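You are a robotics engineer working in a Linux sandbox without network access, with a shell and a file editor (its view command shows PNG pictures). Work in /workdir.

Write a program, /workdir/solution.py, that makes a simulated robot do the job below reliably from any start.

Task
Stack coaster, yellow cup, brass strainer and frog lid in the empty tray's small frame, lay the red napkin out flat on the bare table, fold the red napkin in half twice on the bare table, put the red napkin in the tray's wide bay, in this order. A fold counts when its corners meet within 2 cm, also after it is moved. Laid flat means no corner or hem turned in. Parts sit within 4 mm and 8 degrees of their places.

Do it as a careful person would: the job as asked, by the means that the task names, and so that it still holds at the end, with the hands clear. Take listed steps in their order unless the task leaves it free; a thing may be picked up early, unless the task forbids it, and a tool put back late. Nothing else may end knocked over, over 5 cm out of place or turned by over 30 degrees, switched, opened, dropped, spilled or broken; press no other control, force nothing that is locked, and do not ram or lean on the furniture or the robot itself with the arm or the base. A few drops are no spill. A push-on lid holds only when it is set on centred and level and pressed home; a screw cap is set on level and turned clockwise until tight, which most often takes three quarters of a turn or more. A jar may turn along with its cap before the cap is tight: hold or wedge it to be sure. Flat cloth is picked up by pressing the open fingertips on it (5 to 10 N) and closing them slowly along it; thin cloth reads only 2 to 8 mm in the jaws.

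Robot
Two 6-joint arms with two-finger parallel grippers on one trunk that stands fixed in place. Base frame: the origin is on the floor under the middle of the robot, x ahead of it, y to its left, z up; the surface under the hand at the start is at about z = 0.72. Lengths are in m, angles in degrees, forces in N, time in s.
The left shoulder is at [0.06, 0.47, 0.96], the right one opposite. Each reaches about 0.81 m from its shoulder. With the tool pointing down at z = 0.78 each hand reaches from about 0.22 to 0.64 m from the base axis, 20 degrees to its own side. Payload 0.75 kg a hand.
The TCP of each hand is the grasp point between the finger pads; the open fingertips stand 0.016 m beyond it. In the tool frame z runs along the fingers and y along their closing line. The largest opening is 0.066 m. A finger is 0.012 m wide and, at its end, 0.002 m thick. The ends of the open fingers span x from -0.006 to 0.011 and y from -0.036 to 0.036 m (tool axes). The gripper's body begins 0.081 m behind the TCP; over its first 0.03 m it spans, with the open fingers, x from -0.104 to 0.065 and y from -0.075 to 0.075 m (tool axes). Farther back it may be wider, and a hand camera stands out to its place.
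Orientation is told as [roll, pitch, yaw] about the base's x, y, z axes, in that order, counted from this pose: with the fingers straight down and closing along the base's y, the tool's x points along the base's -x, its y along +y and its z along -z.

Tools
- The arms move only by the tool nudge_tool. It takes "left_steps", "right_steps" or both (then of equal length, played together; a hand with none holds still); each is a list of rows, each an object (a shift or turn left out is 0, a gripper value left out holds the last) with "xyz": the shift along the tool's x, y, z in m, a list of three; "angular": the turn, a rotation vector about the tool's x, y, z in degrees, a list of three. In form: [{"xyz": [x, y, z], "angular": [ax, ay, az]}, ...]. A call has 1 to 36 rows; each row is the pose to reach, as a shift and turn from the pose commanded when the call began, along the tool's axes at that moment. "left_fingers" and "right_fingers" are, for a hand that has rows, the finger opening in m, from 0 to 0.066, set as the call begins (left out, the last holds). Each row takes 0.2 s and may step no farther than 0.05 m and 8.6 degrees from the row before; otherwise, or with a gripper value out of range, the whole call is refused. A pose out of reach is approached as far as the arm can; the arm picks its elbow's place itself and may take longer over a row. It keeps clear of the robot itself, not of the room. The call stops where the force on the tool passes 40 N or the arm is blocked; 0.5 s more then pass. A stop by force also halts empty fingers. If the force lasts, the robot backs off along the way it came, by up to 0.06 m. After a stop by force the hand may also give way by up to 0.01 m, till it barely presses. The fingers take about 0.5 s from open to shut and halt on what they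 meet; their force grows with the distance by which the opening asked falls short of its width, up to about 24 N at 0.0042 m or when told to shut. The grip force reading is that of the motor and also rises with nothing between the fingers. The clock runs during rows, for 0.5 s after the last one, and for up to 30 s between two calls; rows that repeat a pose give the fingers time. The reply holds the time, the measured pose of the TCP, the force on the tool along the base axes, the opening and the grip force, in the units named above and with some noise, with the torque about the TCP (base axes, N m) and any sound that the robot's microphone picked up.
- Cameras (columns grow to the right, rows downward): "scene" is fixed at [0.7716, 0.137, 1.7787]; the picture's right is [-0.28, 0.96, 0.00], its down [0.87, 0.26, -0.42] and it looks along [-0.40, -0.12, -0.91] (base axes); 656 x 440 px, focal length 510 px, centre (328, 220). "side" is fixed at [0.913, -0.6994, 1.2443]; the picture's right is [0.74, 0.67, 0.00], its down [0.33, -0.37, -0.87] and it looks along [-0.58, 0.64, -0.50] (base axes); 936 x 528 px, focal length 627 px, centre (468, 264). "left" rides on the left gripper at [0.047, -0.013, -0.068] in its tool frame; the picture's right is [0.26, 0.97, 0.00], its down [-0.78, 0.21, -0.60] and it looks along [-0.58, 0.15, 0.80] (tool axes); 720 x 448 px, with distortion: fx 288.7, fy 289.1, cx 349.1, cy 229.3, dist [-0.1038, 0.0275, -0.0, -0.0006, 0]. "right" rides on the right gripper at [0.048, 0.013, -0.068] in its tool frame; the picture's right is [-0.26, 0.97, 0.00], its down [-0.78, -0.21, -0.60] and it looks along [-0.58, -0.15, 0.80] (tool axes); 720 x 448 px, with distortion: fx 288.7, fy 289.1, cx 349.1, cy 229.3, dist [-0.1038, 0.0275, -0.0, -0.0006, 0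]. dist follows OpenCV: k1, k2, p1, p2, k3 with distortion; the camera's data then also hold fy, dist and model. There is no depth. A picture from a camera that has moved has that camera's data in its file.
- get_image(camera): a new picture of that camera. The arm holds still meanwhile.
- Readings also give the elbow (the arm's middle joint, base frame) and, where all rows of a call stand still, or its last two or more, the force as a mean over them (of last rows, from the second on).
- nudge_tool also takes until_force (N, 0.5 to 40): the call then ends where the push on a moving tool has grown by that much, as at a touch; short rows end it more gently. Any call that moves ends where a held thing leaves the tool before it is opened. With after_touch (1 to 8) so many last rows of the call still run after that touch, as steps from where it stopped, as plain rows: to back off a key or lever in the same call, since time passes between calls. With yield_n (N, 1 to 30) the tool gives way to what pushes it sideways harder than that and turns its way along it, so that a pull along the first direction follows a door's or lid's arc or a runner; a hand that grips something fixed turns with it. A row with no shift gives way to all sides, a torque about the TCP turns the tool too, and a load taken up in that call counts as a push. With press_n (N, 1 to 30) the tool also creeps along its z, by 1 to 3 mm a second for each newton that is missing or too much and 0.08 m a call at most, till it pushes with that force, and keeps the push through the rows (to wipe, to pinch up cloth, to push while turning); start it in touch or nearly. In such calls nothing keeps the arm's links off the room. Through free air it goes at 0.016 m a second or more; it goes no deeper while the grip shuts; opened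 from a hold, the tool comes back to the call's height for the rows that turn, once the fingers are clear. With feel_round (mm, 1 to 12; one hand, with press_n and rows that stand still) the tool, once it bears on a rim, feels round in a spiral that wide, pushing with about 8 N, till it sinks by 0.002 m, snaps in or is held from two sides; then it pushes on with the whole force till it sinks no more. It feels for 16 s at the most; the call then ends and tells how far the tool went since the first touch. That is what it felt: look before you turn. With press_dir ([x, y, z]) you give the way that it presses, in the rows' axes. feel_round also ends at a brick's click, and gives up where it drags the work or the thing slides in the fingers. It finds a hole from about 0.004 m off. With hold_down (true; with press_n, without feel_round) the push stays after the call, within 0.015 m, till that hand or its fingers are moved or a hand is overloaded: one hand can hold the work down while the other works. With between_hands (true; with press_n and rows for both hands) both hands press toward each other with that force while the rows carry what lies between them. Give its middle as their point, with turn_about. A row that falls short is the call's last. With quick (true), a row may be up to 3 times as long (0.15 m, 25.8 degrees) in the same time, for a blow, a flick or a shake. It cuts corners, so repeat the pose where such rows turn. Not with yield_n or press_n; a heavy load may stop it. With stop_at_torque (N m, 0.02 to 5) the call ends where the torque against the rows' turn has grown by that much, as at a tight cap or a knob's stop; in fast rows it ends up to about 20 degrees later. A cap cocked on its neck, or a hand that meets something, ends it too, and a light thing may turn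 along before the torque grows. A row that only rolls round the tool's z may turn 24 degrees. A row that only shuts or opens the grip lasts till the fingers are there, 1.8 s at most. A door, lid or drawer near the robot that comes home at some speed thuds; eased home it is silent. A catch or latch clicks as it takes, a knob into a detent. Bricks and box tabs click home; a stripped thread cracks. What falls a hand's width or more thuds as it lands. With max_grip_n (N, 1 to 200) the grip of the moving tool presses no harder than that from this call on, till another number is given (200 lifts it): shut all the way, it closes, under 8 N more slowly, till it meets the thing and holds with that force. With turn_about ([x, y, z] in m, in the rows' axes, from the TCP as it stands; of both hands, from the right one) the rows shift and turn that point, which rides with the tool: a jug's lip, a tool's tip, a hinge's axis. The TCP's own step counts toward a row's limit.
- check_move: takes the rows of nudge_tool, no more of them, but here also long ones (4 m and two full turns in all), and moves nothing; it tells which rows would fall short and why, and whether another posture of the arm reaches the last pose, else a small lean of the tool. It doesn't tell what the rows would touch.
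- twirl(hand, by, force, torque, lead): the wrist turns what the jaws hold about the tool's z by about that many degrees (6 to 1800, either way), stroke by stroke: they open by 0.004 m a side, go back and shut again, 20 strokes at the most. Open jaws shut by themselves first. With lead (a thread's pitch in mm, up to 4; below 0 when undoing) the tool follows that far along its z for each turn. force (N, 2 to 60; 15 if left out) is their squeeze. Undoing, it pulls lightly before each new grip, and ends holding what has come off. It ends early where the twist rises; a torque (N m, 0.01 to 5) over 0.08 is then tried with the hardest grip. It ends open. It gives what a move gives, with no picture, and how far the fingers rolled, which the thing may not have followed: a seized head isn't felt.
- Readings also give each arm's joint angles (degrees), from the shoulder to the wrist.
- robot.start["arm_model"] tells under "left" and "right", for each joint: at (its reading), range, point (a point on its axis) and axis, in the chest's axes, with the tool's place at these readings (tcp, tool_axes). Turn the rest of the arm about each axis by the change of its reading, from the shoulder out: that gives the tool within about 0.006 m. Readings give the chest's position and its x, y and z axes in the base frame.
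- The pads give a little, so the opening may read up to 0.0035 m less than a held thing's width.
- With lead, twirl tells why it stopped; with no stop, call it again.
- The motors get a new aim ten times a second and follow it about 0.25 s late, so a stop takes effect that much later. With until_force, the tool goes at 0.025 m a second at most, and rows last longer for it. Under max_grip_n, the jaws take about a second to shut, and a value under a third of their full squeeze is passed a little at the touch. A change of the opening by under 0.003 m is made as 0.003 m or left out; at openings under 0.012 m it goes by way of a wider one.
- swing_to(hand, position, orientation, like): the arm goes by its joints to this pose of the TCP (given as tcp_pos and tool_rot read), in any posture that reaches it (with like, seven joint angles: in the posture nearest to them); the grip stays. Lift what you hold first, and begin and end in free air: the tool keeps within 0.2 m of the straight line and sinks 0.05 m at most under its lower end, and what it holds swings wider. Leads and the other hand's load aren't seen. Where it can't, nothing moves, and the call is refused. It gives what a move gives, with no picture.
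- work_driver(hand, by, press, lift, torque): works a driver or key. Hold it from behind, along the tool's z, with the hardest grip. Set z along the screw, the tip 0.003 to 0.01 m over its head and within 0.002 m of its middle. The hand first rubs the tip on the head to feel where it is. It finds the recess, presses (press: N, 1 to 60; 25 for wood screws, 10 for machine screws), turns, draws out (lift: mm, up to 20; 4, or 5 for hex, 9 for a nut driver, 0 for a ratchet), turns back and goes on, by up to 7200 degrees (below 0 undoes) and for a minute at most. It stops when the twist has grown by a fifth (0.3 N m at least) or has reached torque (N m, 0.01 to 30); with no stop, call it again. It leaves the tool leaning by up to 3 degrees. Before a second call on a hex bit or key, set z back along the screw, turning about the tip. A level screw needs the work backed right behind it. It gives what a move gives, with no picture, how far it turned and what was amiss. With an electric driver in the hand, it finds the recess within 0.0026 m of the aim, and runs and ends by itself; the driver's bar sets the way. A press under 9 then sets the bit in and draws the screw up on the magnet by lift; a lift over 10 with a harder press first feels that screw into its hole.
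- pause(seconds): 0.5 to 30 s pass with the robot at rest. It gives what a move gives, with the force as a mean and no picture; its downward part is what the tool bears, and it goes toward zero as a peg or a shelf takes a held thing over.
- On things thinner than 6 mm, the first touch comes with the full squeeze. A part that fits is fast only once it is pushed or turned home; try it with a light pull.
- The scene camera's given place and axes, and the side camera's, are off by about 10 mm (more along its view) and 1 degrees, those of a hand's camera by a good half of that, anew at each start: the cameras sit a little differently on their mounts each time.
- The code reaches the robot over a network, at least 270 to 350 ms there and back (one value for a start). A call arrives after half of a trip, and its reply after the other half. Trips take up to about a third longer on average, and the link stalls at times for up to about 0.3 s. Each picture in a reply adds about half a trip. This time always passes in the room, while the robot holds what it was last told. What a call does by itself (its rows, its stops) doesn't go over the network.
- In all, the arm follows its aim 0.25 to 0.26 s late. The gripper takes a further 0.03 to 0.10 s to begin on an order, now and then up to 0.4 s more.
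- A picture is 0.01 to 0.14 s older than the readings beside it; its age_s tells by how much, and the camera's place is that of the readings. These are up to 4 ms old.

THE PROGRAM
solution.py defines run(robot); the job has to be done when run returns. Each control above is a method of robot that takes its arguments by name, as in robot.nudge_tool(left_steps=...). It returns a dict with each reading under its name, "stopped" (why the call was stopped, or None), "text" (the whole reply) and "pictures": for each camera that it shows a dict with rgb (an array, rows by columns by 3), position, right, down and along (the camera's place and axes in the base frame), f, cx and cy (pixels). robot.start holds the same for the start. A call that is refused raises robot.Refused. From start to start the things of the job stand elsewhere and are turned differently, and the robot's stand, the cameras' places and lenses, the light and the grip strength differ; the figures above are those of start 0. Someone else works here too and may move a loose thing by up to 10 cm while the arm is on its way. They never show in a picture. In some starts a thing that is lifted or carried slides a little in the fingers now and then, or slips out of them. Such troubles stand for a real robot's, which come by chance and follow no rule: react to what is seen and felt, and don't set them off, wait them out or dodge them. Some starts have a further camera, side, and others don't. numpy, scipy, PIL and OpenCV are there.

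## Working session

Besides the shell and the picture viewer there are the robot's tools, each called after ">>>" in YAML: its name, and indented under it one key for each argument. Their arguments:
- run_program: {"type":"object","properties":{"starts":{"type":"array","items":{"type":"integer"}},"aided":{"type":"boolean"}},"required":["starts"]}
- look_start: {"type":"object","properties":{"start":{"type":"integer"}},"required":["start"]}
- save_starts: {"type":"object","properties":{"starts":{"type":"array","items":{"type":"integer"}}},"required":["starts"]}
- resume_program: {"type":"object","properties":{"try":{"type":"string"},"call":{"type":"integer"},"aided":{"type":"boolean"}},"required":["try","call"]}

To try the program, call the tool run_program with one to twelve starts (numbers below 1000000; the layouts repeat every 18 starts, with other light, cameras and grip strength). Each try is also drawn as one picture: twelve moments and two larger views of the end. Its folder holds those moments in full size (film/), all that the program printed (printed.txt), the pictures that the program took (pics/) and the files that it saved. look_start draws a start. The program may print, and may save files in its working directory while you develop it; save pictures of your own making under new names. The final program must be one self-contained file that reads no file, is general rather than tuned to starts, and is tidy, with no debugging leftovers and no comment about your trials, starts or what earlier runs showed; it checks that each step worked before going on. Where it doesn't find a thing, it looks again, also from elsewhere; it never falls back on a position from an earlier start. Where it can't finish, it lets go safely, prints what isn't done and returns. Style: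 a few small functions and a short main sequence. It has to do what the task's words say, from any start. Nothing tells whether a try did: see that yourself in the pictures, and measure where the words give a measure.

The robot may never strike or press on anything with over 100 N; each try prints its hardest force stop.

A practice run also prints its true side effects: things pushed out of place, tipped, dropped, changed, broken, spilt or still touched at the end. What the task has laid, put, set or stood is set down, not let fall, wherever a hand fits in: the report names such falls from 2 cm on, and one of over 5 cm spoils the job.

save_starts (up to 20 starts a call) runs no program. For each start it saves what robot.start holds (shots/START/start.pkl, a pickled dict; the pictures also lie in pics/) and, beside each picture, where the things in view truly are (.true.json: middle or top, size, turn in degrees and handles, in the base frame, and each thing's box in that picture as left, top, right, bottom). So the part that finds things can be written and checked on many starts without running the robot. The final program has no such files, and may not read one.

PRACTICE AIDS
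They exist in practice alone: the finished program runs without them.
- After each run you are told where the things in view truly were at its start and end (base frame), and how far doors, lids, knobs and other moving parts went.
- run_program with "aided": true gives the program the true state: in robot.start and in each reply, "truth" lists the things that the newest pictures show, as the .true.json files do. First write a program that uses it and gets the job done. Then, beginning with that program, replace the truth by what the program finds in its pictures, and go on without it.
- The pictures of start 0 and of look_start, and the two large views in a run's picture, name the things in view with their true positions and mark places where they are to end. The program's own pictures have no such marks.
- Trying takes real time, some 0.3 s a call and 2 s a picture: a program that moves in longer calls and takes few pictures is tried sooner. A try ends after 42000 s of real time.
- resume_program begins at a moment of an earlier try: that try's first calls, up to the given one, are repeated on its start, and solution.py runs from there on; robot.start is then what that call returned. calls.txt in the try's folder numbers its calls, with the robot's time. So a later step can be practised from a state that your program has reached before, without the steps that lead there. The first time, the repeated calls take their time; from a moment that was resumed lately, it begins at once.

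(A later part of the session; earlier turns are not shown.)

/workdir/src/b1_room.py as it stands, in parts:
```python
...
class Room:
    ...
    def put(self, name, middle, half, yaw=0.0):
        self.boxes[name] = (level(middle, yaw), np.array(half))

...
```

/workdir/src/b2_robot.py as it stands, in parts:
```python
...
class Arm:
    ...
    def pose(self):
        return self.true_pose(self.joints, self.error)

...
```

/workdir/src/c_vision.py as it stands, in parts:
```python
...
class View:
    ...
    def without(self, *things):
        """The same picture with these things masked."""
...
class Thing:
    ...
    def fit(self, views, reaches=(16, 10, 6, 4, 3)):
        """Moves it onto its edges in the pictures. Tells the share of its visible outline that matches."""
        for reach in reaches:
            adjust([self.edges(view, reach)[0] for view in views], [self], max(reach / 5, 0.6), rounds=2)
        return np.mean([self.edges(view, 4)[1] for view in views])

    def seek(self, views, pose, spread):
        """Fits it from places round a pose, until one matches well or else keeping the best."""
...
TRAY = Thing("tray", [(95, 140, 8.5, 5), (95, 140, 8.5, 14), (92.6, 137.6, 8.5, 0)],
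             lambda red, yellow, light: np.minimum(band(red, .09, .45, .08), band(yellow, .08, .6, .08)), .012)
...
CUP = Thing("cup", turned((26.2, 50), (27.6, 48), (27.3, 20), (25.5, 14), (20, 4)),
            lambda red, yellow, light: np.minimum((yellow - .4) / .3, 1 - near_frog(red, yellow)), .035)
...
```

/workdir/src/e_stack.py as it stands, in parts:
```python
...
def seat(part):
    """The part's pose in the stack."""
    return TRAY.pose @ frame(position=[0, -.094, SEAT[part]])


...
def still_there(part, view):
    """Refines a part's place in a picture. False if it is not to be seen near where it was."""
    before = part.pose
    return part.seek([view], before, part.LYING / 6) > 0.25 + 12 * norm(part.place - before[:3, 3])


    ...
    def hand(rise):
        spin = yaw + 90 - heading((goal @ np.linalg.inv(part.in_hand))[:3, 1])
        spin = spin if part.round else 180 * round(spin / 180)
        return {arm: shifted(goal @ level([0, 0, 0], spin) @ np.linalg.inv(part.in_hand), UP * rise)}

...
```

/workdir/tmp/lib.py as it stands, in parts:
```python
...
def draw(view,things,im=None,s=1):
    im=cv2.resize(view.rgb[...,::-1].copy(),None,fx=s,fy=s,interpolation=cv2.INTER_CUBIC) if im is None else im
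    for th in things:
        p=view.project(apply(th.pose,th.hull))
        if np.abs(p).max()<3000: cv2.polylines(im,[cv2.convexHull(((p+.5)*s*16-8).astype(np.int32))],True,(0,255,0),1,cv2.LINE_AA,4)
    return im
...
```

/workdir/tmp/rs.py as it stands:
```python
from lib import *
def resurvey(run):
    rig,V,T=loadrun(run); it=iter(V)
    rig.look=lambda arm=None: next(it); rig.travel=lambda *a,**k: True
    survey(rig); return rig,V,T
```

```bash
cd /workdir; grep -v '^$' runs/226_start297/dev.txt | grep -v 'ease\|miss' | cut -c1-200 | sed -n '60,150p'; cat tmp/mm2.py
```

```text
#59 t=134.6 rt=151 18 {'left_fingers': 0.066} l:[0.1613, 0.2245, 0.9901][-0.3, 2.2, -68.9] F[3.4, -6.9, 0.0] w0.0661  
#60 t=140.7 rt=155 26 {'right_fingers': 0.066} r:[0.5469, -0.1238, 0.8347][-3.0, -40.6, 48.9] F[1.3, 0.2, 3.2] w0.0661  
#61 pic {'camera': 'right'}
#62 t=143.4 rt=158 6 {'right_fingers': 0.066} r:[0.6005, -0.0708, 0.8288][-3.1, -42.5, 49.3] F[-9.4, -6.9, 3.0] w0.0661  
#63 pic {'camera': 'right'}
#64 t=145.4 rt=160 3 {} r:[0.6001, -0.0691, 0.8004][-3.0, -41.9, 49.1] F[-10.1, -7.2, 3.1] w0.0661  
#65 t=146.8 rt=161 3 {} r:[0.5972, -0.0697, 0.7783][-3.2, -41.8, 49.4] F[2.1, 0.8, 3.8] w0.0661  
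#66 t=147.8 rt=161 1 {} r:[0.5999, -0.0667, 0.7778][-2.9, -42.2, 49.1] F[-9.6, -5.3, 4.0] w0.0661  
#67 t=148.9 rt=162 1 {} r:[0.598, -0.0694, 0.7737][-3.4, -41.6, 49.7] F[9.8, 6.4, -5.4] w0.0661  
#68 t=149.9 rt=163 1 {} r:[0.5998, -0.0685, 0.7767][-3.3, -42.0, 49.5] F[-1.1, 0.4, -3.2] w0.0661  
#69 t=151.7 rt=164 1 {'max_grip_n': 22, 'right_fingers': 0.0} r:[0.6013, -0.0685, 0.7781][-3.2, -42.3, 49.3] F[0.8, 0.9, 0.8] w0.0534  ['left_mean force: [1.47, -2.78, -0.57]', 'right_mean force: [0.9
#70 t=153.1 rt=166 3 {} r:[0.599, -0.0723, 0.7956][-3.3, -41.7, 48.8] F[11.4, 6.9, -7.7] w0.0534  
#71 t=158.8 rt=174 18 {} r:[0.3767, 0.1245, 0.8194][-3.6, -41.8, 75.3] F[8.1, 14.5, -6.4] w0.0534  
#72 t=159.9 rt=175 1 {} r:[0.3817, 0.1258, 0.8281][-3.8, -42.5, 74.6] F[1.9, 2.3, -6.5] w0.0534  
#73 pic {'camera': 'right'}
#74 t=161.7 rt=178 2 {} r:[0.3764, 0.1207, 0.816][-4.3, -43.1, 74.8] F[8.1, 13.7, -6.0] w0.0534  
#75 pic {'camera': 'right'}
#76 t=163.2 rt=180 1 {} r:[0.3785, 0.1231, 0.8169][-7.5, -43.9, 77.5] F[1.5, 0.6, 2.6] w0.0534  
#77 t=164.3 rt=181 1 {} r:[0.3749, 0.1215, 0.8112][-7.4, -43.4, 77.1] F[6.7, 11.1, -4.7] w0.0534  
#78 t=165.3 rt=183 1 {} r:[0.3755, 0.1218, 0.8121][-7.6, -43.8, 77.6] F[1.8, 2.3, 1.5] w0.0534  
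#79 t=166.3 rt=184 1 {} r:[0.3764, 0.1211, 0.8121][-7.4, -43.5, 77.3] F[-5.2, -8.8, -0.4] w0.0534  
#80 t=167.8 rt=185 3 {} r:[0.3772, 0.1212, 0.8042][-7.2, -43.4, 77.0] F[-5.4, -8.3, 2.6] w0.0534  
#81 t=168.8 rt=187 1 {} r:[0.3787, 0.1205, 0.8044][-7.3, -43.5, 77.0] F[-4.0, -4.3, 0.7] w0.0534  
#82 t=170.6 rt=188 1 {'right_fingers': 0.0614} r:[0.3786, 0.1209, 0.8048][-7.0, -43.6, 76.7] F[-4.5, -5.7, 1.5] w0.0615  ['left_mean force: [0.86, -1.49, -0.26]', 'right_mean force: [-4.2, -6.02, 0.8]
#83 t=172.0 rt=189 3 {} r:[0.3789, 0.1193, 0.8212][-6.9, -43.4, 76.5] F[6.2, 9.5, -5.4] w0.0615  
#84 t=173.2 rt=190 2 {'right_fingers': 0.066} r:[0.379, 0.1203, 0.853][-6.7, -43.6, 76.8] F[1.0, 2.0, -6.0] w0.0661  
#85 t=177.3 rt=192 15 {} r:[0.3603, 0.1181, 0.8789][18.6, -24.9, 16.0] F[8.5, 16.9, -3.1] w0.0661  
#86 pic {'camera': 'right'}
#87 t=182.7 rt=197 19 {} r:[0.378, 0.1118, 0.8843][-18.0, -26.2, 100.4] F[1.1, 0.0, -4.3] w0.0661  
#88 pic {'camera': 'right'}
#89 t=189.5 rt=202 26 {'right_fingers': 0.066} r:[0.1526, -0.2133, 0.9914][-1.2, -4.0, 72.1] F[1.5, 4.9, -0.8] w0.0661  
#90 t=192.4 rt=204 10 {'left_fingers': 0.066} l:[0.378, 0.1456, 0.8813][-0.7, -1.5, -45.3] F[-6.1, 6.0, 0.6] w0.0661  
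#91 pic {'camera': 'left'}
#92 t=194.6 rt=206 4 {'left_fingers': 0.066} l:[0.3968, 0.129, 0.8409][-0.6, -1.8, -45.2] F[-5.9, 5.8, 2.1] w0.0661  
#93 pic {'camera': 'left'}
#94 t=196.6 rt=208 3 {} l:[0.3976, 0.1326, 0.8124][-0.5, -2.3, -45.2] F[0.8, -1.6, 3.1] w0.0661  
#95 t=198.1 rt=210 3 {} l:[0.3971, 0.1326, 0.7907][-0.2, -2.1, -45.7] F[-0.3, -0.5, 3.0] w0.0661  
#96 t=199.3 rt=211 2 {} l:[0.3992, 0.1313, 0.7864][-0.6, -2.0, -45.3] F[-6.2, 5.3, 2.8] w0.0661  
#97 t=200.7 rt=213 1 {'max_grip_n': 22, 'left_fingers': 0.0} l:[0.4005, 0.1288, 0.7876][-0.7, -2.6, -45.1] F[-4.4, 3.3, 7.9] w0.0052  ['left_mean force: [-4.13, 3.45, 5.44]', 'right_mean force: [1.25,
#98 t=202.2 rt=215 3 {'left_fingers': 0.066} l:[0.3985, 0.1319, 0.809][-0.7, -1.8, -44.9] F[0.4, -0.6, -5.6] w0.0658  
#99 t=206.9 rt=219 19 {'left_fingers': 0.066} l:[0.1633, 0.2274, 0.9887][0.1, 1.9, -69.4] F[3.4, -6.8, 0.9] w0.0658  
#100 pic {'camera': 'scene'}
#101 t=212.4 rt=224 18 {'left_fingers': 0.066} l:[0.3719, 0.075, 0.8626][-0.6, -1.1, -51.8] F[-7.6, 8.8, 0.3] w0.0658  
#102 pic {'camera': 'left'}
#103 t=214.7 rt=227 4 {'left_fingers': 0.066} l:[0.3867, 0.0574, 0.8234][-0.5, -1.7, -51.6] F[-6.7, 8.6, 1.5] w0.0658  
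#104 pic {'camera': 'left'}
#105 t=216.7 rt=229 3 {} l:[0.3877, 0.057, 0.7919][-0.4, -2.1, -51.4] F[1.1, -2.1, 3.4] w0.0658  
#106 t=218.1 rt=230 3 {} l:[0.3873, 0.0577, 0.7721][-0.5, -2.5, -51.3] F[1.1, -0.2, 2.9] w0.0661  
#107 t=219.3 rt=232 2 {} l:[0.3875, 0.0554, 0.7685][-0.5, -2.2, -51.6] F[-6.1, 8.1, 2.1] w0.0658  
#108 t=221.1 rt=233 1 {'max_grip_n': 22, 'left_fingers': 0.0} l:[0.3873, 0.0549, 0.7685][-0.5, -2.2, -51.9] F[-7.7, 9.3, 2.3] w0.0632  ['left_mean force: [-6.82, 9.07, 2.42]', 'right_mean force: [0.79
#109 t=222.5 rt=235 3 {'left_fingers': 0.066} l:[0.3858, 0.0559, 0.7901][-0.6, -1.6, -51.9] F[1.2, -2.2, -5.5] w0.0661  
#110 t=227.6 rt=238 21 {'left_fingers': 0.066} l:[0.163, 0.2269, 0.9913][-0.2, 1.7, -69.0] F[3.8, -6.5, 0.3] w0.0661  
#111 pic {'camera': 'scene'}
#112 t=233.3 rt=243 18 {'left_fingers': 0.066} l:[0.3714, 0.0743, 0.8611][-0.6, -1.2, -51.6] F[-7.4, 8.3, 0.7] w0.0661  
#113 pic {'camera': 'left'}
#114 t=235.6 rt=245 4 {'left_fingers': 0.066} l:[0.3876, 0.0548, 0.8217][-0.5, -1.8, -51.6] F[-7.3, 8.7, 2.8] w0.0661  
#115 pic {'camera': 'left'}
#116 t=237.6 rt=248 3 {} l:[0.388, 0.0575, 0.7936][-0.5, -2.1, -51.5] F[1.1, -1.9, 3.5] w0.0661  
#117 t=239.0 rt=249 3 {} l:[0.3874, 0.0582, 0.7726][-0.4, -2.0, -51.2] F[0.9, -0.2, 2.8] w0.0661  
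#118 t=240.3 rt=250 2 {} l:[0.3877, 0.056, 0.7679][-0.5, -2.2, -51.5] F[-6.1, 7.9, 2.2] w0.0661  
#119 t=241.7 rt=251 1 {'max_grip_n': 22, 'left_fingers': 0.0} l:[0.387, 0.0532, 0.7679][-0.7, -2.6, -51.9] F[-7.1, 9.0, 2.1] w0.0496  ['left_mean force: [-5.51, 6.54, 2.51]', 'right_mean force: [0.67,
#120 t=243.1 rt=253 3 {} l:[0.386, 0.0556, 0.7883][-0.5, -1.9, -52.0] F[2.2, -2.4, -6.4] w0.0496  
#121 t=245.4 rt=255 5 {} l:[0.3907, 0.1062, 0.8128][-1.2, -2.6, -47.0] F[1.9, -2.0, 0.4] w0.0 stopped in row 4 (left hand): the held thing left the tool; the commanded pose is now the measured one ['s
#122 t=247.2 rt=257 1 {'left_fingers': 0.066} l:[0.3914, 0.1072, 0.8128][-0.9, -2.5, -46.9] F[-3.7, 4.0, -0.3] w0.0661  ['left_mean force: [-1.57, 2.0, 0.11]', 'right_mean force: [0.27, 0.66, -0.33]',
#123 t=251.9 rt=261 19 {'left_fingers': 0.066} l:[0.1643, 0.2272, 0.9856][-0.5, 3.2, -69.1] F[3.7, -6.6, 0.4] w0.0661  
#124 pic {'camera': 'scene'}
#125 t=257.1 rt=267 18 {} l:[0.4068, 0.1256, 0.9413][-0.9, -15.8, -44.3] F[-6.5, 5.9, -0.6] w0.0661  
#126 pic {'camera': 'left'}
#127 t=262.2 rt=271 18 {'left_fingers': 0.066} l:[0.1639, 0.2257, 0.988][0.1, 2.0, -69.2] F[3.8, -6.1, 0.5] w0.0661  
#128 t=266.7 rt=274 18 {} r:[0.4023, -0.085, 0.9473][-1.1, -21.6, 49.7] F[-5.9, -6.2, 0.0] w0.0661  
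#129 pic {'camera': 'right'}
#130 t=271.7 rt=278 18 {'right_fingers': 0.066} r:[0.1544, -0.2113, 0.9891][-1.1, -3.4, 72.0] F[2.4, 7.1, 0.9] w0.0661  
#131 t=277.0 rt=282 22 {} l:[0.4262, -0.0107, 0.9406][-0.8, -16.0, -52.6] F[-8.5, 11.6, -2.1] w0.0661  
#132 pic {'camera': 'left'}
#133 t=282.8 rt=286 22 {'left_fingers': 0.066} l:[0.1651, 0.2252, 0.9893][-0.3, 1.9, -69.0] F[3.0, -6.7, 0.5] w0.0661  
#134 t=286.5 rt=289 14 {} r:[0.3846, -0.2164, 0.9492][-1.0, -21.8, 39.0] F[-5.0, -4.5, -0.9] w0.0661  
#135 pic {'camera': 'right'}
#136 t=290.7 rt=292 14 {'right_fingers': 0.066} r:[0.1537, -0.2125, 0.9899][-1.4, -3.1, 72.4] F[1.2, 1.0, -4.9] w0.0661  
RES Trouble cannot find the cup
#137 pic {'camera': 'side'}
import sys,json,glob,re
from PIL import Image,ImageDraw
import numpy as np
# mm2.py cols 'RUN:call[@x,y,z,r]' ... : pictures by call number of dev.txt
cols=int(sys.argv[1]); T=sys.argv[2:]; w=1500//cols; h=w*448//720; W=Image.new('RGB',(w*cols,h*((len(T)+cols-1)//cols))); at=None
for i,t in enumerate(T):
    n,*a=t.split('@')
    if ':' in n: run,n=n.split(':'); d='runs/'+run.replace('_','_start')
    L=[l.split()[0][1:] for l in open(d+'/dev.txt') if re.match(r'#\d+ pic',l)]; F=sorted([f for f in glob.glob(d+'/pics/*.png') if '/000_' not in f],key=lambda f:int(f.split('/')[-1].split('_')[0]))[-len(L):]
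    f=F[L.index(n)]; m=Image.open(f).convert('RGB')
    if a: at=eval(a[0])
    if at and ('side' in f or 'scene' in f):
        c=json.load(open(f[:-4]+'.json')); p=np.array(at[:3])-c['position']; u=c['cx']+c['f']*(p@c['right'])/(p@c['along']); v=c['cy']+c['f']*(p@c['down'])/(p@c['along']); r=(at[3] if len(at)>3 else .17)*c['f']/(p@c['along'])
        m=m.crop((int(u-r),int(v-r*.62),int(u+r),int(v+r*.62)))
    m=Image.fromarray(((np.asarray(m.resize((w,h),Image.LANCZOS))/255.)**.9*255).astype('uint8')); ImageDraw.Draw(m).text((3,3),run+':'+n,fill=(0,255,0)); W.paste(m,(i%cols*w,i//cols*h))
W.save('tmp/v.png')
```

View /workdir/runs/226_start297/film.png

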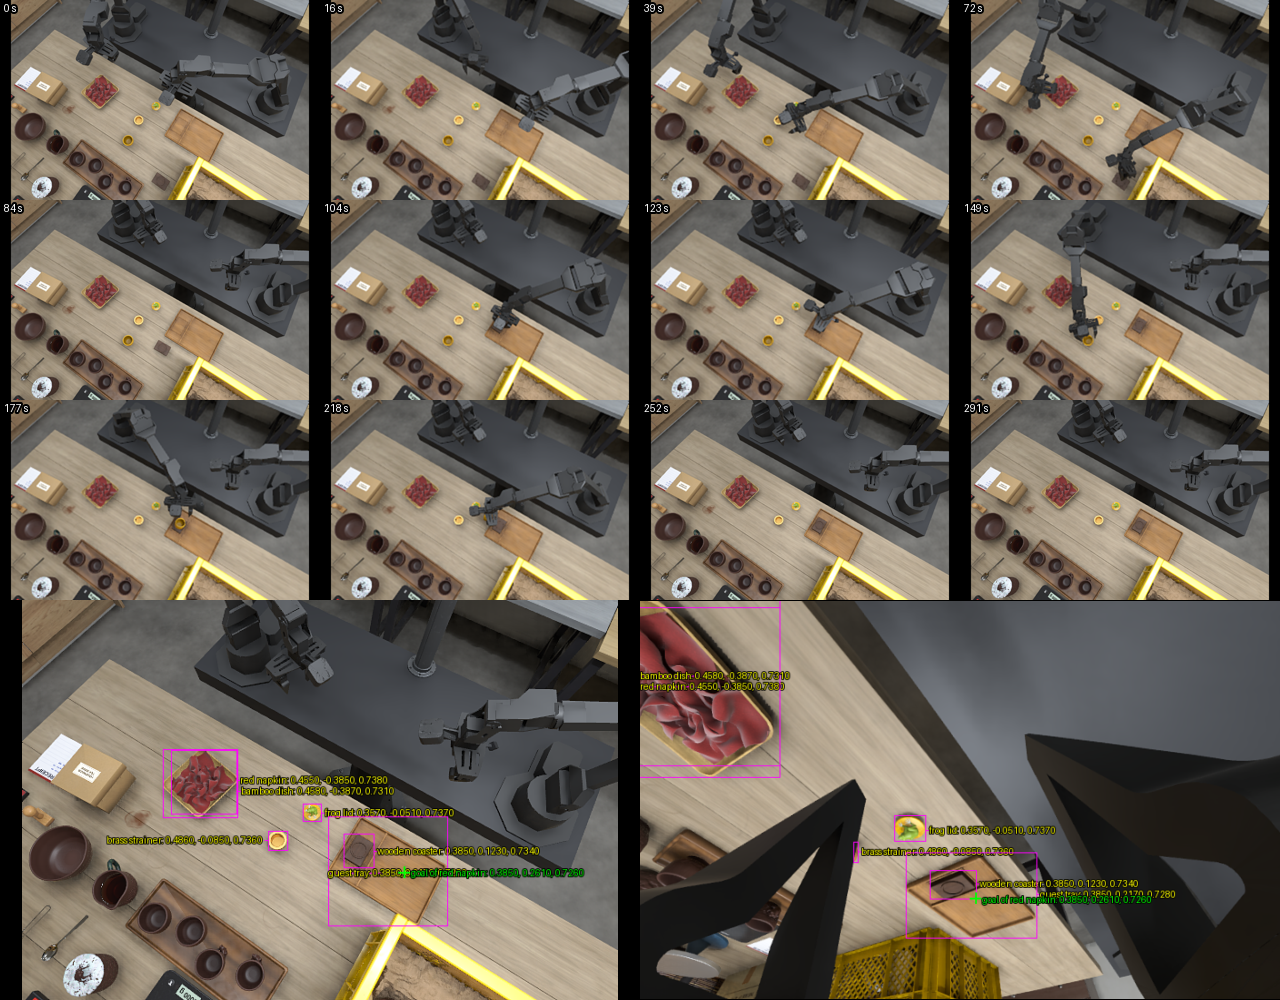

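```bash
cd /workdir; python3 tmp/mm2.py 3 226_297:73 75 86 88 91 93; grep -n 'RES' runs/226_start297/dev.txt | cut -c1-250; cat tmp/s2.py | head -40
```

```text
1:RES P {'lay': 6, 'pics': 0, 'bias': 1.2, 'tilt3': 11, 'tilt2': 7.5}
291:RES Trouble cannot find the cup
from rs import *
import re
run='runs/'+sys.argv[1].replace('_','_start')
rig,V,T=resurvey(run)
for th,n in zip(THINGS,NAMES): print(th.name, ((th.place-np.array(V[0].T[n]['centre']))*1000)[:2].round(1) if n in V[0].T else None,end='; ')
print()
L=[l for l in open(run+'/dev.txt') if l.startswith('#')]
for v in V:
    if v.n<40 or v.n>int(sys.argv[2]): continue
    prev=[l for l in L if int(l.split()[0][1:])<v.n and ' t=' in l][-1]
    w=re.findall(r'w(0\.\d+)',prev)
    t=np.array(v.T['guest tray']['centre'])+[0,-.094,0]
    print(v.n,v.mount.side[0],w,[(n[:1]+n.split()[-1][:2],((np.array(v.T[n]['centre'])-t)*1000)[:2].round(0).tolist(),round((v.T[n]['foot_top_z'][0]-.72)*1000),v.T[n]['tilt']) for n in list(NAMES)[2:] if norm((np.array(v.T[n]['centre'])-t)[:2])<.04 or n=='brass strainer'])
```

View /workdir/tmp/v.png

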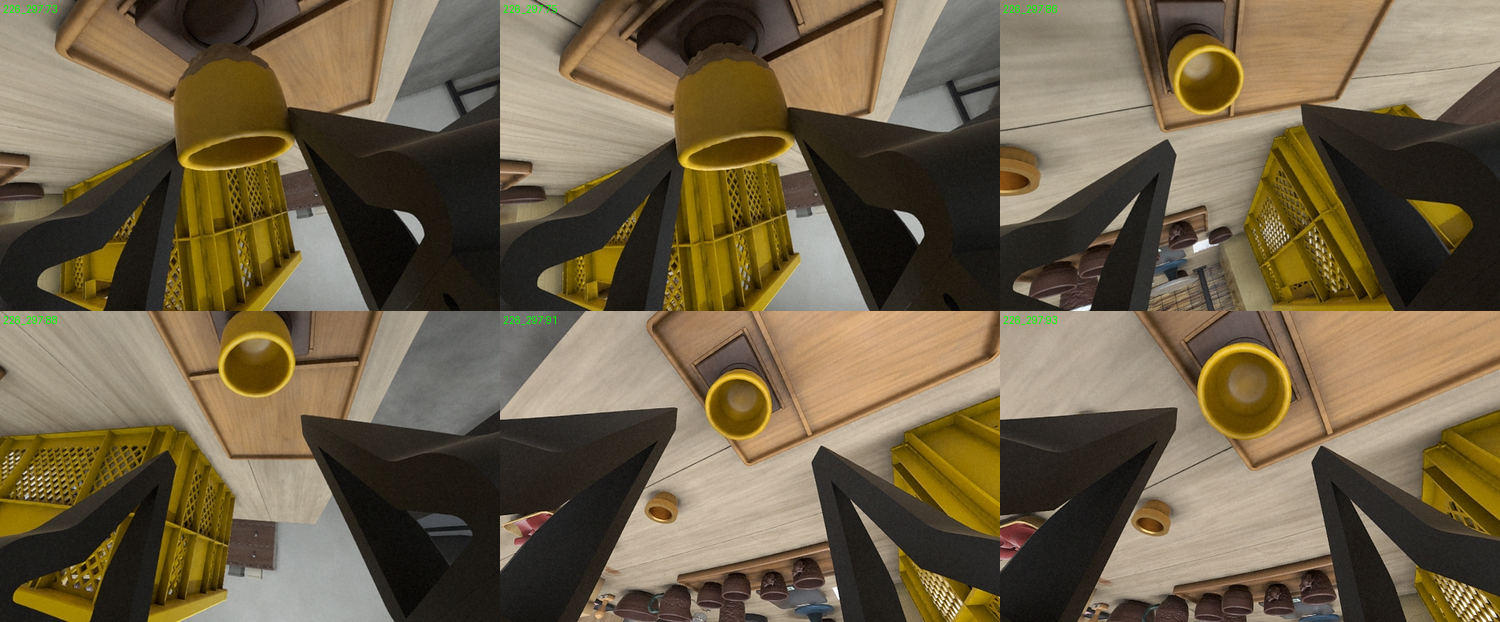

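```bash
cd /workdir; python3 tmp/s2.py 226_297 101 2>&1 | cut -c1-260; cat tmp/s3.py; cat src/c_vision.py
```

```text
tray [ 5.5 -0.6]; dish [ 1.6 -2.5]; coaster [ 8.1 -2.5]; cup [ 3.9 -3. ]; strainer [ 3.1 -2.4]; lid [ 3.4 -1.2]; 
45 l ['0.0542'] [('wco', [2.0, -1.0], 42, 1), ('bst', [101.0, -211.0], 0, 0)]
47 l ['0.0542'] [('wco', [1.0, -1.0], 30, 2), ('bst', [101.0, -211.0], 0, 0)]
56 l ['0.0661'] [('wco', [0.0, 1.0], 6, 0), ('bst', [101.0, -207.0], 0, 0)]
58 l ['0.0661'] [('wco', [0.0, 1.0], 6, 0), ('bst', [101.0, -207.0], 0, 0)]
61 r ['0.0661'] [('wco', [0.0, 1.0], 6, 0), ('bst', [101.0, -207.0], 0, 0)]
63 r ['0.0661'] [('wco', [0.0, 1.0], 6, 0), ('bst', [101.0, -207.0], 0, 0)]
73 r ['0.0534'] [('wco', [0.0, 1.0], 6, 0), ('ycu', [5.0, 6.0], 49, 1), ('bst', [101.0, -207.0], 0, 0)]
75 r ['0.0534'] [('wco', [0.0, 1.0], 6, 0), ('ycu', [0.0, 1.0], 36, 2), ('bst', [101.0, -207.0], 0, 0)]
86 r ['0.0661'] [('wco', [0.0, 1.0], 6, 0), ('ycu', [3.0, 1.0], 18, 7), ('bst', [101.0, -207.0], 0, 0)]
88 r ['0.0661'] [('wco', [0.0, 1.0], 6, 0), ('ycu', [3.0, 1.0], 18, 7), ('bst', [101.0, -207.0], 0, 0)]
91 l ['0.0661'] [('wco', [0.0, 1.0], 6, 0), ('ycu', [3.0, 1.0], 18, 7), ('bst', [101.0, -207.0], 0, 0)]
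93 l ['0.0661'] [('wco', [0.0, 1.0], 6, 0), ('ycu', [3.0, 1.0], 18, 7), ('bst', [101.0, -207.0], 0, 0)]
100 s ['0.0658'] [('wco', [0.0, 1.0], 6, 0), ('bst', [101.0, -207.0], 0, 0)]
from rs import *
run='runs/'+sys.argv[1].replace('_','_start')
rig,V,T=resurvey(run); N={v.n:v for v in V}
part=eval(sys.argv[2]); ims=[]
for a in map(int,sys.argv[3:]):
    views=[N[a],N[a+2]]
    TRAY.put(TRAY.pose, TRAY.LYING / 4); part.put(seat(part))
    TRAY.fit([view.without(part) for view in views])
    shape, sway = BORE if part is STRAINER else part, .12 if part is CUP else .005
    shape.put(seat(part), np.array([.003, .003, .001, sway, sway, .03]))
    print(a,shape.fit(views, (8, 5, 4, 3)),shape.error*1000)
    ims+=[draw(v,[shape,TRAY]) for v in views]
cv2.imwrite('tmp/v.png',np.hstack(ims[:2]))


# ---------------------------------------------------------------- pictures

class Stand:
    """The scene camera's mount: its shift and turn from the given place."""

    SPREAD = np.array([.015] * 3 + [.025] * 3)
    side = "scene"

    def __init__(self):
        self.error, self.wood = np.zeros(6), None


class View:
    """One picture, and the way between its pixels and the base frame."""

    def __init__(self, picture, mount, others=()):
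        self.rgb, self.mount = np.asarray(picture["rgb"]), mount
        axes = np.array([picture["right"], picture["down"], picture["along"]]).T
        self.given = frame(Rotation.from_matrix(axes).as_matrix(), picture["position"])
        self.lens = np.array([[picture["f"], 0, picture["cx"]],
                              [0, picture.get("fy", picture["f"]), picture["cy"]], [0, 0, 1.0]])
        self.warp = np.array(picture.get("dist", np.zeros(5)), float)
        self.clear = np.ones(self.rgb.shape[:2], np.float32)
        if isinstance(mount, Arm):
            self.joints, self.width = mount.joints, mount.width
            self.given = np.linalg.inv(mount.read) @ self.given
        self.known = None
        self.mask_arms(others)
        soft = cv2.GaussianBlur(self.rgb.astype(np.float32), (0, 0), 0.7)
        logs = np.log(soft + 8)
        self.warmth = (soft[..., 0] - soft[..., 2]) / (soft.sum(2) + 10)
        self.tints = np.dstack([logs[..., 0] - logs[..., 1], logs[..., 1] - logs[..., 2], np.log(soft.mean(2) + 8)])
        if mount.wood is None:
            tints, seen = self.from_above(grid([.36, -.4], [.7, .3], .005), wood=0)
            bright = tints[seen][tints[seen][:, 2] > np.percentile(tints[seen][:, 2], 40)]
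            mount.wood = np.median(bright, 0)

    def poses(self):
        """The poses of the hand, if any, and of the camera, with the mount's errors as now known."""
        error = self.mount.error
        if self.known is None or (self.known[0] != error).any():
            hand = self.mount.true_pose(self.joints, error) if isinstance(self.mount, Arm) else np.eye(4)
            self.known = error.copy(), hand, hand @ nudged(self.given, error[-6:])
        return self.known[1:]

    hand = property(lambda self: self.poses()[0])
    pose = property(lambda self: self.poses()[1])

    def shows(self, point, within=9.0):
        """Whether a point falls on the picture; for a hand's camera, also whether it is this near."""
        near = norm(point - self.pose[:3, 3]) < within or isinstance(self.mount, Stand)
        return near and bool(np.all(np.abs(self.project(point) / self.clear.shape[::-1] - 0.5) < 0.55))

    def mask_arms(self, others):
        """Marks the pixels that the camera's own fingers or the other arms may cover."""
        eye = self.pose[:3, 3]
        if isinstance(self.mount, Arm):
            for side in (-1, 1):
                outline = [(x, side * (self.width / 2 + y), -back) for back, x0, x1, y1 in FINGER
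                           for x in (x0, x1) for y in (-.002, y1)]
                pixels = self.project(apply(self.hand, outline)).astype(np.int32)
                cv2.fillConvexPoly(self.clear, cv2.convexHull(pixels), 0)
        for arm in others:
            for ball, radius in zip(*arm.outline()):
                if (ball - eye) @ self.pose[:3, 2] > 0.5 * norm(ball - eye):
                    size = self.lens[0, 0] * (radius + 0.003) / ((ball - eye) @ self.pose[:3, 2])
                    cv2.circle(self.clear, self.project(ball).astype(int).tolist(), int(size), 0, -1)

    def without(self, *things):
        """The same picture with these things masked."""
        view = copy.copy(self)
        view.clear = self.clear.copy()
        for thing in things:
            pixels = self.project(apply(thing.pose, thing.hull * [1.1, 1.1, 1])).astype(np.int32)
            cv2.fillConvexPoly(view.clear, cv2.convexHull(pixels), 0)
        return view

    def project(self, points):
        """Pixels of points; those far outside the field of view stay far outside."""
        seen = (np.asarray(points) - self.pose[:3, 3]) @ self.pose[:3, :3]
        depth = np.maximum(seen[..., 2], 1e-3)
        x, y = seen[..., 0] / depth, seen[..., 1] / depth
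        k1, k2, p1, p2, k3 = self.warp
        r = np.minimum(x * x + y * y, 4)
        gain = 1 + r * (k1 + r * (k2 + r * k3))
        u = x * gain + 2 * p1 * x * y + p2 * (r + 2 * x * x)
        v = y * gain + 2 * p2 * x * y + p1 * (r + 2 * y * y)
        return np.stack([u, v], -1) * self.lens[[0, 1], [0, 1]] + self.lens[:2, 2]

    def rays(self, pixels):
        pixels = np.asarray(pixels, float).reshape(-1, 1, 2)
        flat = cv2.undistortPointsIter(pixels, self.lens, self.warp, None, None, (3, 30, 1e-9))[:, 0]
        return unit(np.c_[flat, np.ones(len(flat))] @ self.pose[:3, :3].T)

    def ground(self, pixels, height=0.0):
        """Where the pixels' rays meet a level plane this high over the table."""
        rays, eye = self.rays(pixels), self.pose[:3, 3]
        return eye + rays * ((TABLE + height - eye[2]) / np.minimum(rays[:, 2], -1e-3))[:, None]

    def from_above(self, points, wood=None):
        """The tints at a grid of points, less those of the table's wood, and which points are in sight.

        Tints are the logs of red over green, of green over blue and of the brightness.
        """
        pixels = self.project(points)
        return sample(self.tints, pixels) - (self.mount.wood if wood is None else wood), sample(self.clear, pixels) > .99


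# A finger's outline: distance from its tip, extent along the tool's x, thickness.
FINGER = ((-.002, -.008, .008, .004), (.02, -.011, .013, .014), (.045, -.018, .018, .03), (.07, -.024, .021, .035))


def sample(image, pixels):
    pixels = np.clip(pixels, -9, 9999).astype(np.float32)
    return cv2.remap(image, pixels[..., 0], pixels[..., 1], cv2.INTER_LINEAR)


def grid(low, high, cell, height=0.0):
    x, y = np.meshgrid(np.arange(low[0], high[0], cell), np.arange(low[1], high[1], cell), indexing="ij")
    return np.dstack([x, y, np.full(x.shape, TABLE + height)])


def adjust(terms, unknowns, scale, rounds=3):
    """Robust least squares on the errors of the unknowns. A term is a function and what it depends on."""
    slots = [(holder, k) for holder in unknowns for k in np.flatnonzero(holder.SPREAD)]
    spread = np.array([holder.SPREAD[k] for holder, k in slots])
    for _ in range(rounds):
        normal, slope = np.eye(len(slots)), np.array([holder.error[k] for holder, k in slots]) / spread
        for misses, *holders in terms:
            base, columns = misses(), []
            used = [i for i, (holder, _) in enumerate(slots) if holder in holders]
            for i in used:
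                holder, k = slots[i]
                holder.error[k] += 1e-3 * spread[i]
                columns.append((misses() - base) / 1e-3)
                holder.error[k] -= 1e-3 * spread[i]
            weighted = np.reshape(columns, (len(used), len(base))) / (scale ** 2 + base ** 2) / 4
            normal[np.ix_(used, used)] += weighted @ np.reshape(columns, weighted.shape).T
            slope[used] += weighted @ base
        for (holder, k), step in zip(slots, np.linalg.solve(normal, slope) * spread):
            holder.error[k] -= step


# ---------------------------------------------------------------- things of known shape

class Thing:
    """A thing of the job: its outline, its colour and where it is thought to be."""

    # How freely a fit may shift and turn it.
    LYING = np.array([.03, .03, 0, 0, 0, .2])
    LOOSE = np.array([.004, .004, .004, .06, .06, .03])

    def __init__(self, name, rings, colour, height, contrast=lambda warmth, *tints: warmth):
        """rings: half length, half width, corner radius and height of its sections, in mm.

        colour tells how like it the tints are at that height; contrast falls across its outline.
        """
        self.name, self.colour, self.height, self.contrast = name, colour, height, contrast
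        self.half = np.max(rings, 0)[:2] / 1000
        self.corner = max(rings)[2] / 1000
        self.round = self.corner >= self.half.max()
        angles = np.radians(np.concatenate([np.linspace(0, 90, 9) + 90 * k for k in range(4)]))
        signs = np.repeat([[1, 1], [-1, 1], [-1, -1], [1, -1]], 9, 0)
        self.hull = np.vstack([np.c_[signs * [a - r, b - r] + r * np.c_[np.cos(angles), np.sin(angles)], [z] * 36]
                               for a, b, r, z in rings]) / 1000
        self.put(np.eye(4))

    def put(self, pose, spread=LYING):
        self.seat, self.error = pose, np.zeros(6)
        self.SPREAD = spread * [1, 1, 1, 1, 1, not self.round]

    @property
    def pose(self):
        return nudged(self.seat, self.error)

    @property
    def place(self):
        return self.pose[:3, 3]

    @property
    def yaw(self):
        return heading(self.pose[:3, 0])

    def spot(self, view, low, high, cell=0.003, yaw=None):
        """The best match of its colour and outline in an area: the pose and a score up to 1."""
        rim = self.half.max() * 1.5
        points = grid(np.array(low[:2]) - rim, np.array(high[:2]) + rim, cell, self.height)
        tints, seen = view.from_above(points)
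        likeness = np.clip(self.colour(*np.moveaxis(tints, -1, 0)), 0, 1).astype(np.float32) * seen
        reach = np.arange(-int(rim / cell), int(rim / cell) + 1) * cell
        offsets, edge = np.dstack(np.meshgrid(reach, reach, indexing="ij")), len(reach) // 2
        best = (None, -1)
        turns = np.arange(-45, 45 if self.half[0] == self.half[1] else 135, 6) if yaw is None else [yaw - 5, yaw, yaw + 5]
        for yaw in [0] if self.round else turns:
            beyond = np.abs(offsets @ level([0, 0, 0], yaw)[:2, :2]) - self.half + self.corner
            out = norm(np.maximum(beyond, 0)) - self.corner
            inner, outer = (out <= 0).astype(np.float32), ((out > .004) & (out < .013)).astype(np.float32)
            inside, around, shown = (cv2.filter2D(image, -1, part / part.sum())[edge:-edge, edge:-edge] for image, part
                                     in ((likeness, inner), (likeness, outer), (seen.astype(np.float32), outer)))
            score = inside - around - (1 - shown) / 2
            at = np.unravel_index(score.argmax(), score.shape)
            if score[at] > best[1]:
                best = level(at_height(points[edge:, edge:][at], 0), yaw), score[at]
        return best

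    def edges(self, view, reach):
        """A term that tells how far its outline lies from the edges seen within reach pixels, and their share."""
        away = apply(self.pose, self.hull) - view.pose[:3, 3]
        corners = self.hull[cv2.convexHull((away[:, :2] / -away[:, 2:] * 1000).astype(np.float32), returnPoints=False)[:, 0]]
        sides = np.roll(corners, -1, 0) - corners
        run = np.r_[0, np.cumsum(norm(sides))]
        marks = np.linspace(0, run[-1], 48 if self.half.max() < .05 else 120, endpoint=False)
        index = np.searchsorted(run, marks, "right") - 1
        points = corners[index] + unit(sides[index]) * (marks - run[index])[:, None]
        pixels = view.project(apply(self.pose, points))
        outward = unit(view.project(apply(self.pose, points + unit(sides[index]) * 1e-4)) - pixels) @ [[0, 1], [-1, 0]]
        steps = np.arange(-reach, reach + 0.1, 0.5)
        lines = pixels[:, None] + outward[:, None] * steps[:, None]
        image = self.contrast(sample(view.warmth, lines), *np.moveaxis(sample(view.tints, lines) - view.mount.wood, -1, 0))
        fall = -ndimage.gaussian_filter1d(image, 2, order=1) * (sample(view.clear, lines) > .99)
        peak = np.argmax(fall * np.exp(-0.5 * (steps / reach) ** 2), 1).clip(1, len(steps) - 2)
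        before, top, after = (fall[np.arange(len(peak)), peak + k] for k in (-1, 0, 1))
        offset = steps[peak] + 0.25 * np.clip((before - after) / np.minimum(before - 2 * top + after, -1e-9), -1, 1)
        shown = sample(view.clear, lines[:, ::max(1, len(steps) // 2)]).min(1) > .99
        good = shown & (top > 0.004)
        points, outward, found = points[good], outward[good], (pixels + outward * offset[:, None])[good]
        share = np.sum(good & (np.abs(offset) < 1.5)) / max(shown.sum(), 0.4 * len(good))
        return (lambda: dot(view.project(apply(self.pose, points)) - found, outward), view.mount, self), share

    def fit(self, views, reaches=(16, 10, 6, 4, 3)):
        """Moves it onto its edges in the pictures. Tells the share of its visible outline that matches."""
        for reach in reaches:
            adjust([self.edges(view, reach)[0] for view in views], [self], max(reach / 5, 0.6), rounds=2)
        return np.mean([self.edges(view, 4)[1] for view in views])

    def seek(self, views, pose, spread):
        """Fits it from places round a pose, until one matches well or else keeping the best."""
        fits = []
        for by in [0 * UP] + [toward(way) * far for far in (.007, .015) for way in range(0, 360, 60)]:
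            self.put(shifted(pose, by), spread)
            fits.append((self.fit(views), self.pose))
            if fits[-1][0] > .75:
                break
        share, pose = max(fits, key=lambda fit: fit[0])
        self.put(pose, spread)
        return share


def turned(*profile):
    """The sections of a round thing from its radii and heights."""
    return [(radius, radius, radius, height) for radius, height in profile]


def band(value, low, high, soft):
    return np.minimum(value - low, high - value) / soft + 0.5


def near_frog(red, yellow):
    return ndimage.maximum_filter(ndimage.uniform_filter(1.0 * ((red < -.17) & (yellow > .3)), 3), 13)


def like_brass(red, yellow, light):
    glare = (-yellow - .03) / .05 * (light > 0)
    return np.min([np.maximum((yellow + light.clip(0)) / .25, glare), (.75 - yellow) / .15, 1 - near_frog(red, yellow)], 0)


TRAY = Thing("tray", [(95, 140, 8.5, 5), (95, 140, 8.5, 14), (92.6, 137.6, 8.5, 0)],
             lambda red, yellow, light: np.minimum(band(red, .09, .45, .08), band(yellow, .08, .6, .08)), .012)
DISH = Thing("dish", [(86, 86, 21, 19), (75, 75, 21, 0)],
             lambda red, yellow, light: np.maximum(red / .5, band(yellow, .12, .6, .1)), .02)
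COASTER = Thing("coaster", [(40 - inset, 27 - inset, 2.6 - inset, z) for inset, z in
                            ((2.5, 0), (.7, .7), (0, 2.5), (0, 11.5), (.7, 13.3), (2.5, 14))] + turned((24, 17)),
                lambda red, yellow, light: np.minimum(-light / .5, band(red - yellow, .06, .35, .08)), .01,
                lambda warmth, red, yellow, light: (red - yellow) / 2 - light / 40)
CUP = Thing("cup", turned((26.2, 50), (27.6, 48), (27.3, 20), (25.5, 14), (20, 4)),
            lambda red, yellow, light: np.minimum((yellow - .4) / .3, 1 - near_frog(red, yellow)), .035)
STRAINER = Thing("strainer", turned((26.2, 31.5), (26.2, 24), (19, 0)),
                 like_brass, .025,
                 lambda warmth, red, yellow, light: warmth + .3 * light.clip(0))
BORE = Thing("strainer's bore", turned((19.6, 32)), None, .032, lambda warmth, red, yellow, light: -light / 3)
LID = Thing("lid", turned((26.4, 9.6), (26.4, 6)),
            lambda red, yellow, light: np.minimum(yellow / .4, near_frog(red, yellow)), .01)
PARTS = (COASTER, CUP, STRAINER, LID)
THINGS = (TRAY, DISH, *PARTS)
```

```bash
cd /workdir; cat > tmp/s4.py <<'E'
from rs import *
rig,V,T=resurvey('runs/226_start297'); N={v.n:v for v in V}
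part=CUP; views=[N[86],N[88]]
TRAY.put(TRAY.pose, TRAY.LYING / 4); TRAY.fit([N[56],N[58]]); print(TRAY.place)
TRAY.put(TRAY.pose, TRAY.LYING / 4); part.put(seat(part))
TRAY.fit([view.without(part) for view in views]); print(TRAY.place)
part.put(seat(part), np.array([.003, .003, .001, .12,.12, .03]))
print(part.fit(views, (8, 5, 4, 3)),part.error*1000)
print(part.seek(views, seat(part), part.LOOSE * [1, 1, .3, 1, 1, 2]), (part.place-seat(part)[:3,3])*1000, part.pose[:3,2])
ims=[draw(v,[part,TRAY]) for v in views]
part.put(part.pose)
for n in (91,93):
    print(still_there(part,N[n]), (part.place-seat(part)[:3,3])*1000, part.pose[:3,2], N[n].hand[:3,3]); ims.append(draw(N[n],[part,TRAY]))
cv2.imwrite('tmp/v.png',np.vstack([np.hstack(ims[:2]),np.hstack(ims[2:])]))
E
python3 tmp/s4.py
```

```text
[0.391 0.216 0.72 ]
[0.39  0.213 0.72 ]
0.7625 [  4.14   -0.543  -1.862 -37.444 -90.12    0.   ]
0.7700320512820513 [ 3.983  1.185 -1.778] [-0.082 -0.036  0.996]
True [ 5.067  3.288 -1.778] [-0.082 -0.036  0.996] [0.377 0.138 0.865]
True [ 6.989  4.87  -1.778] [-0.082 -0.036  0.996] [0.396 0.121 0.824]
```

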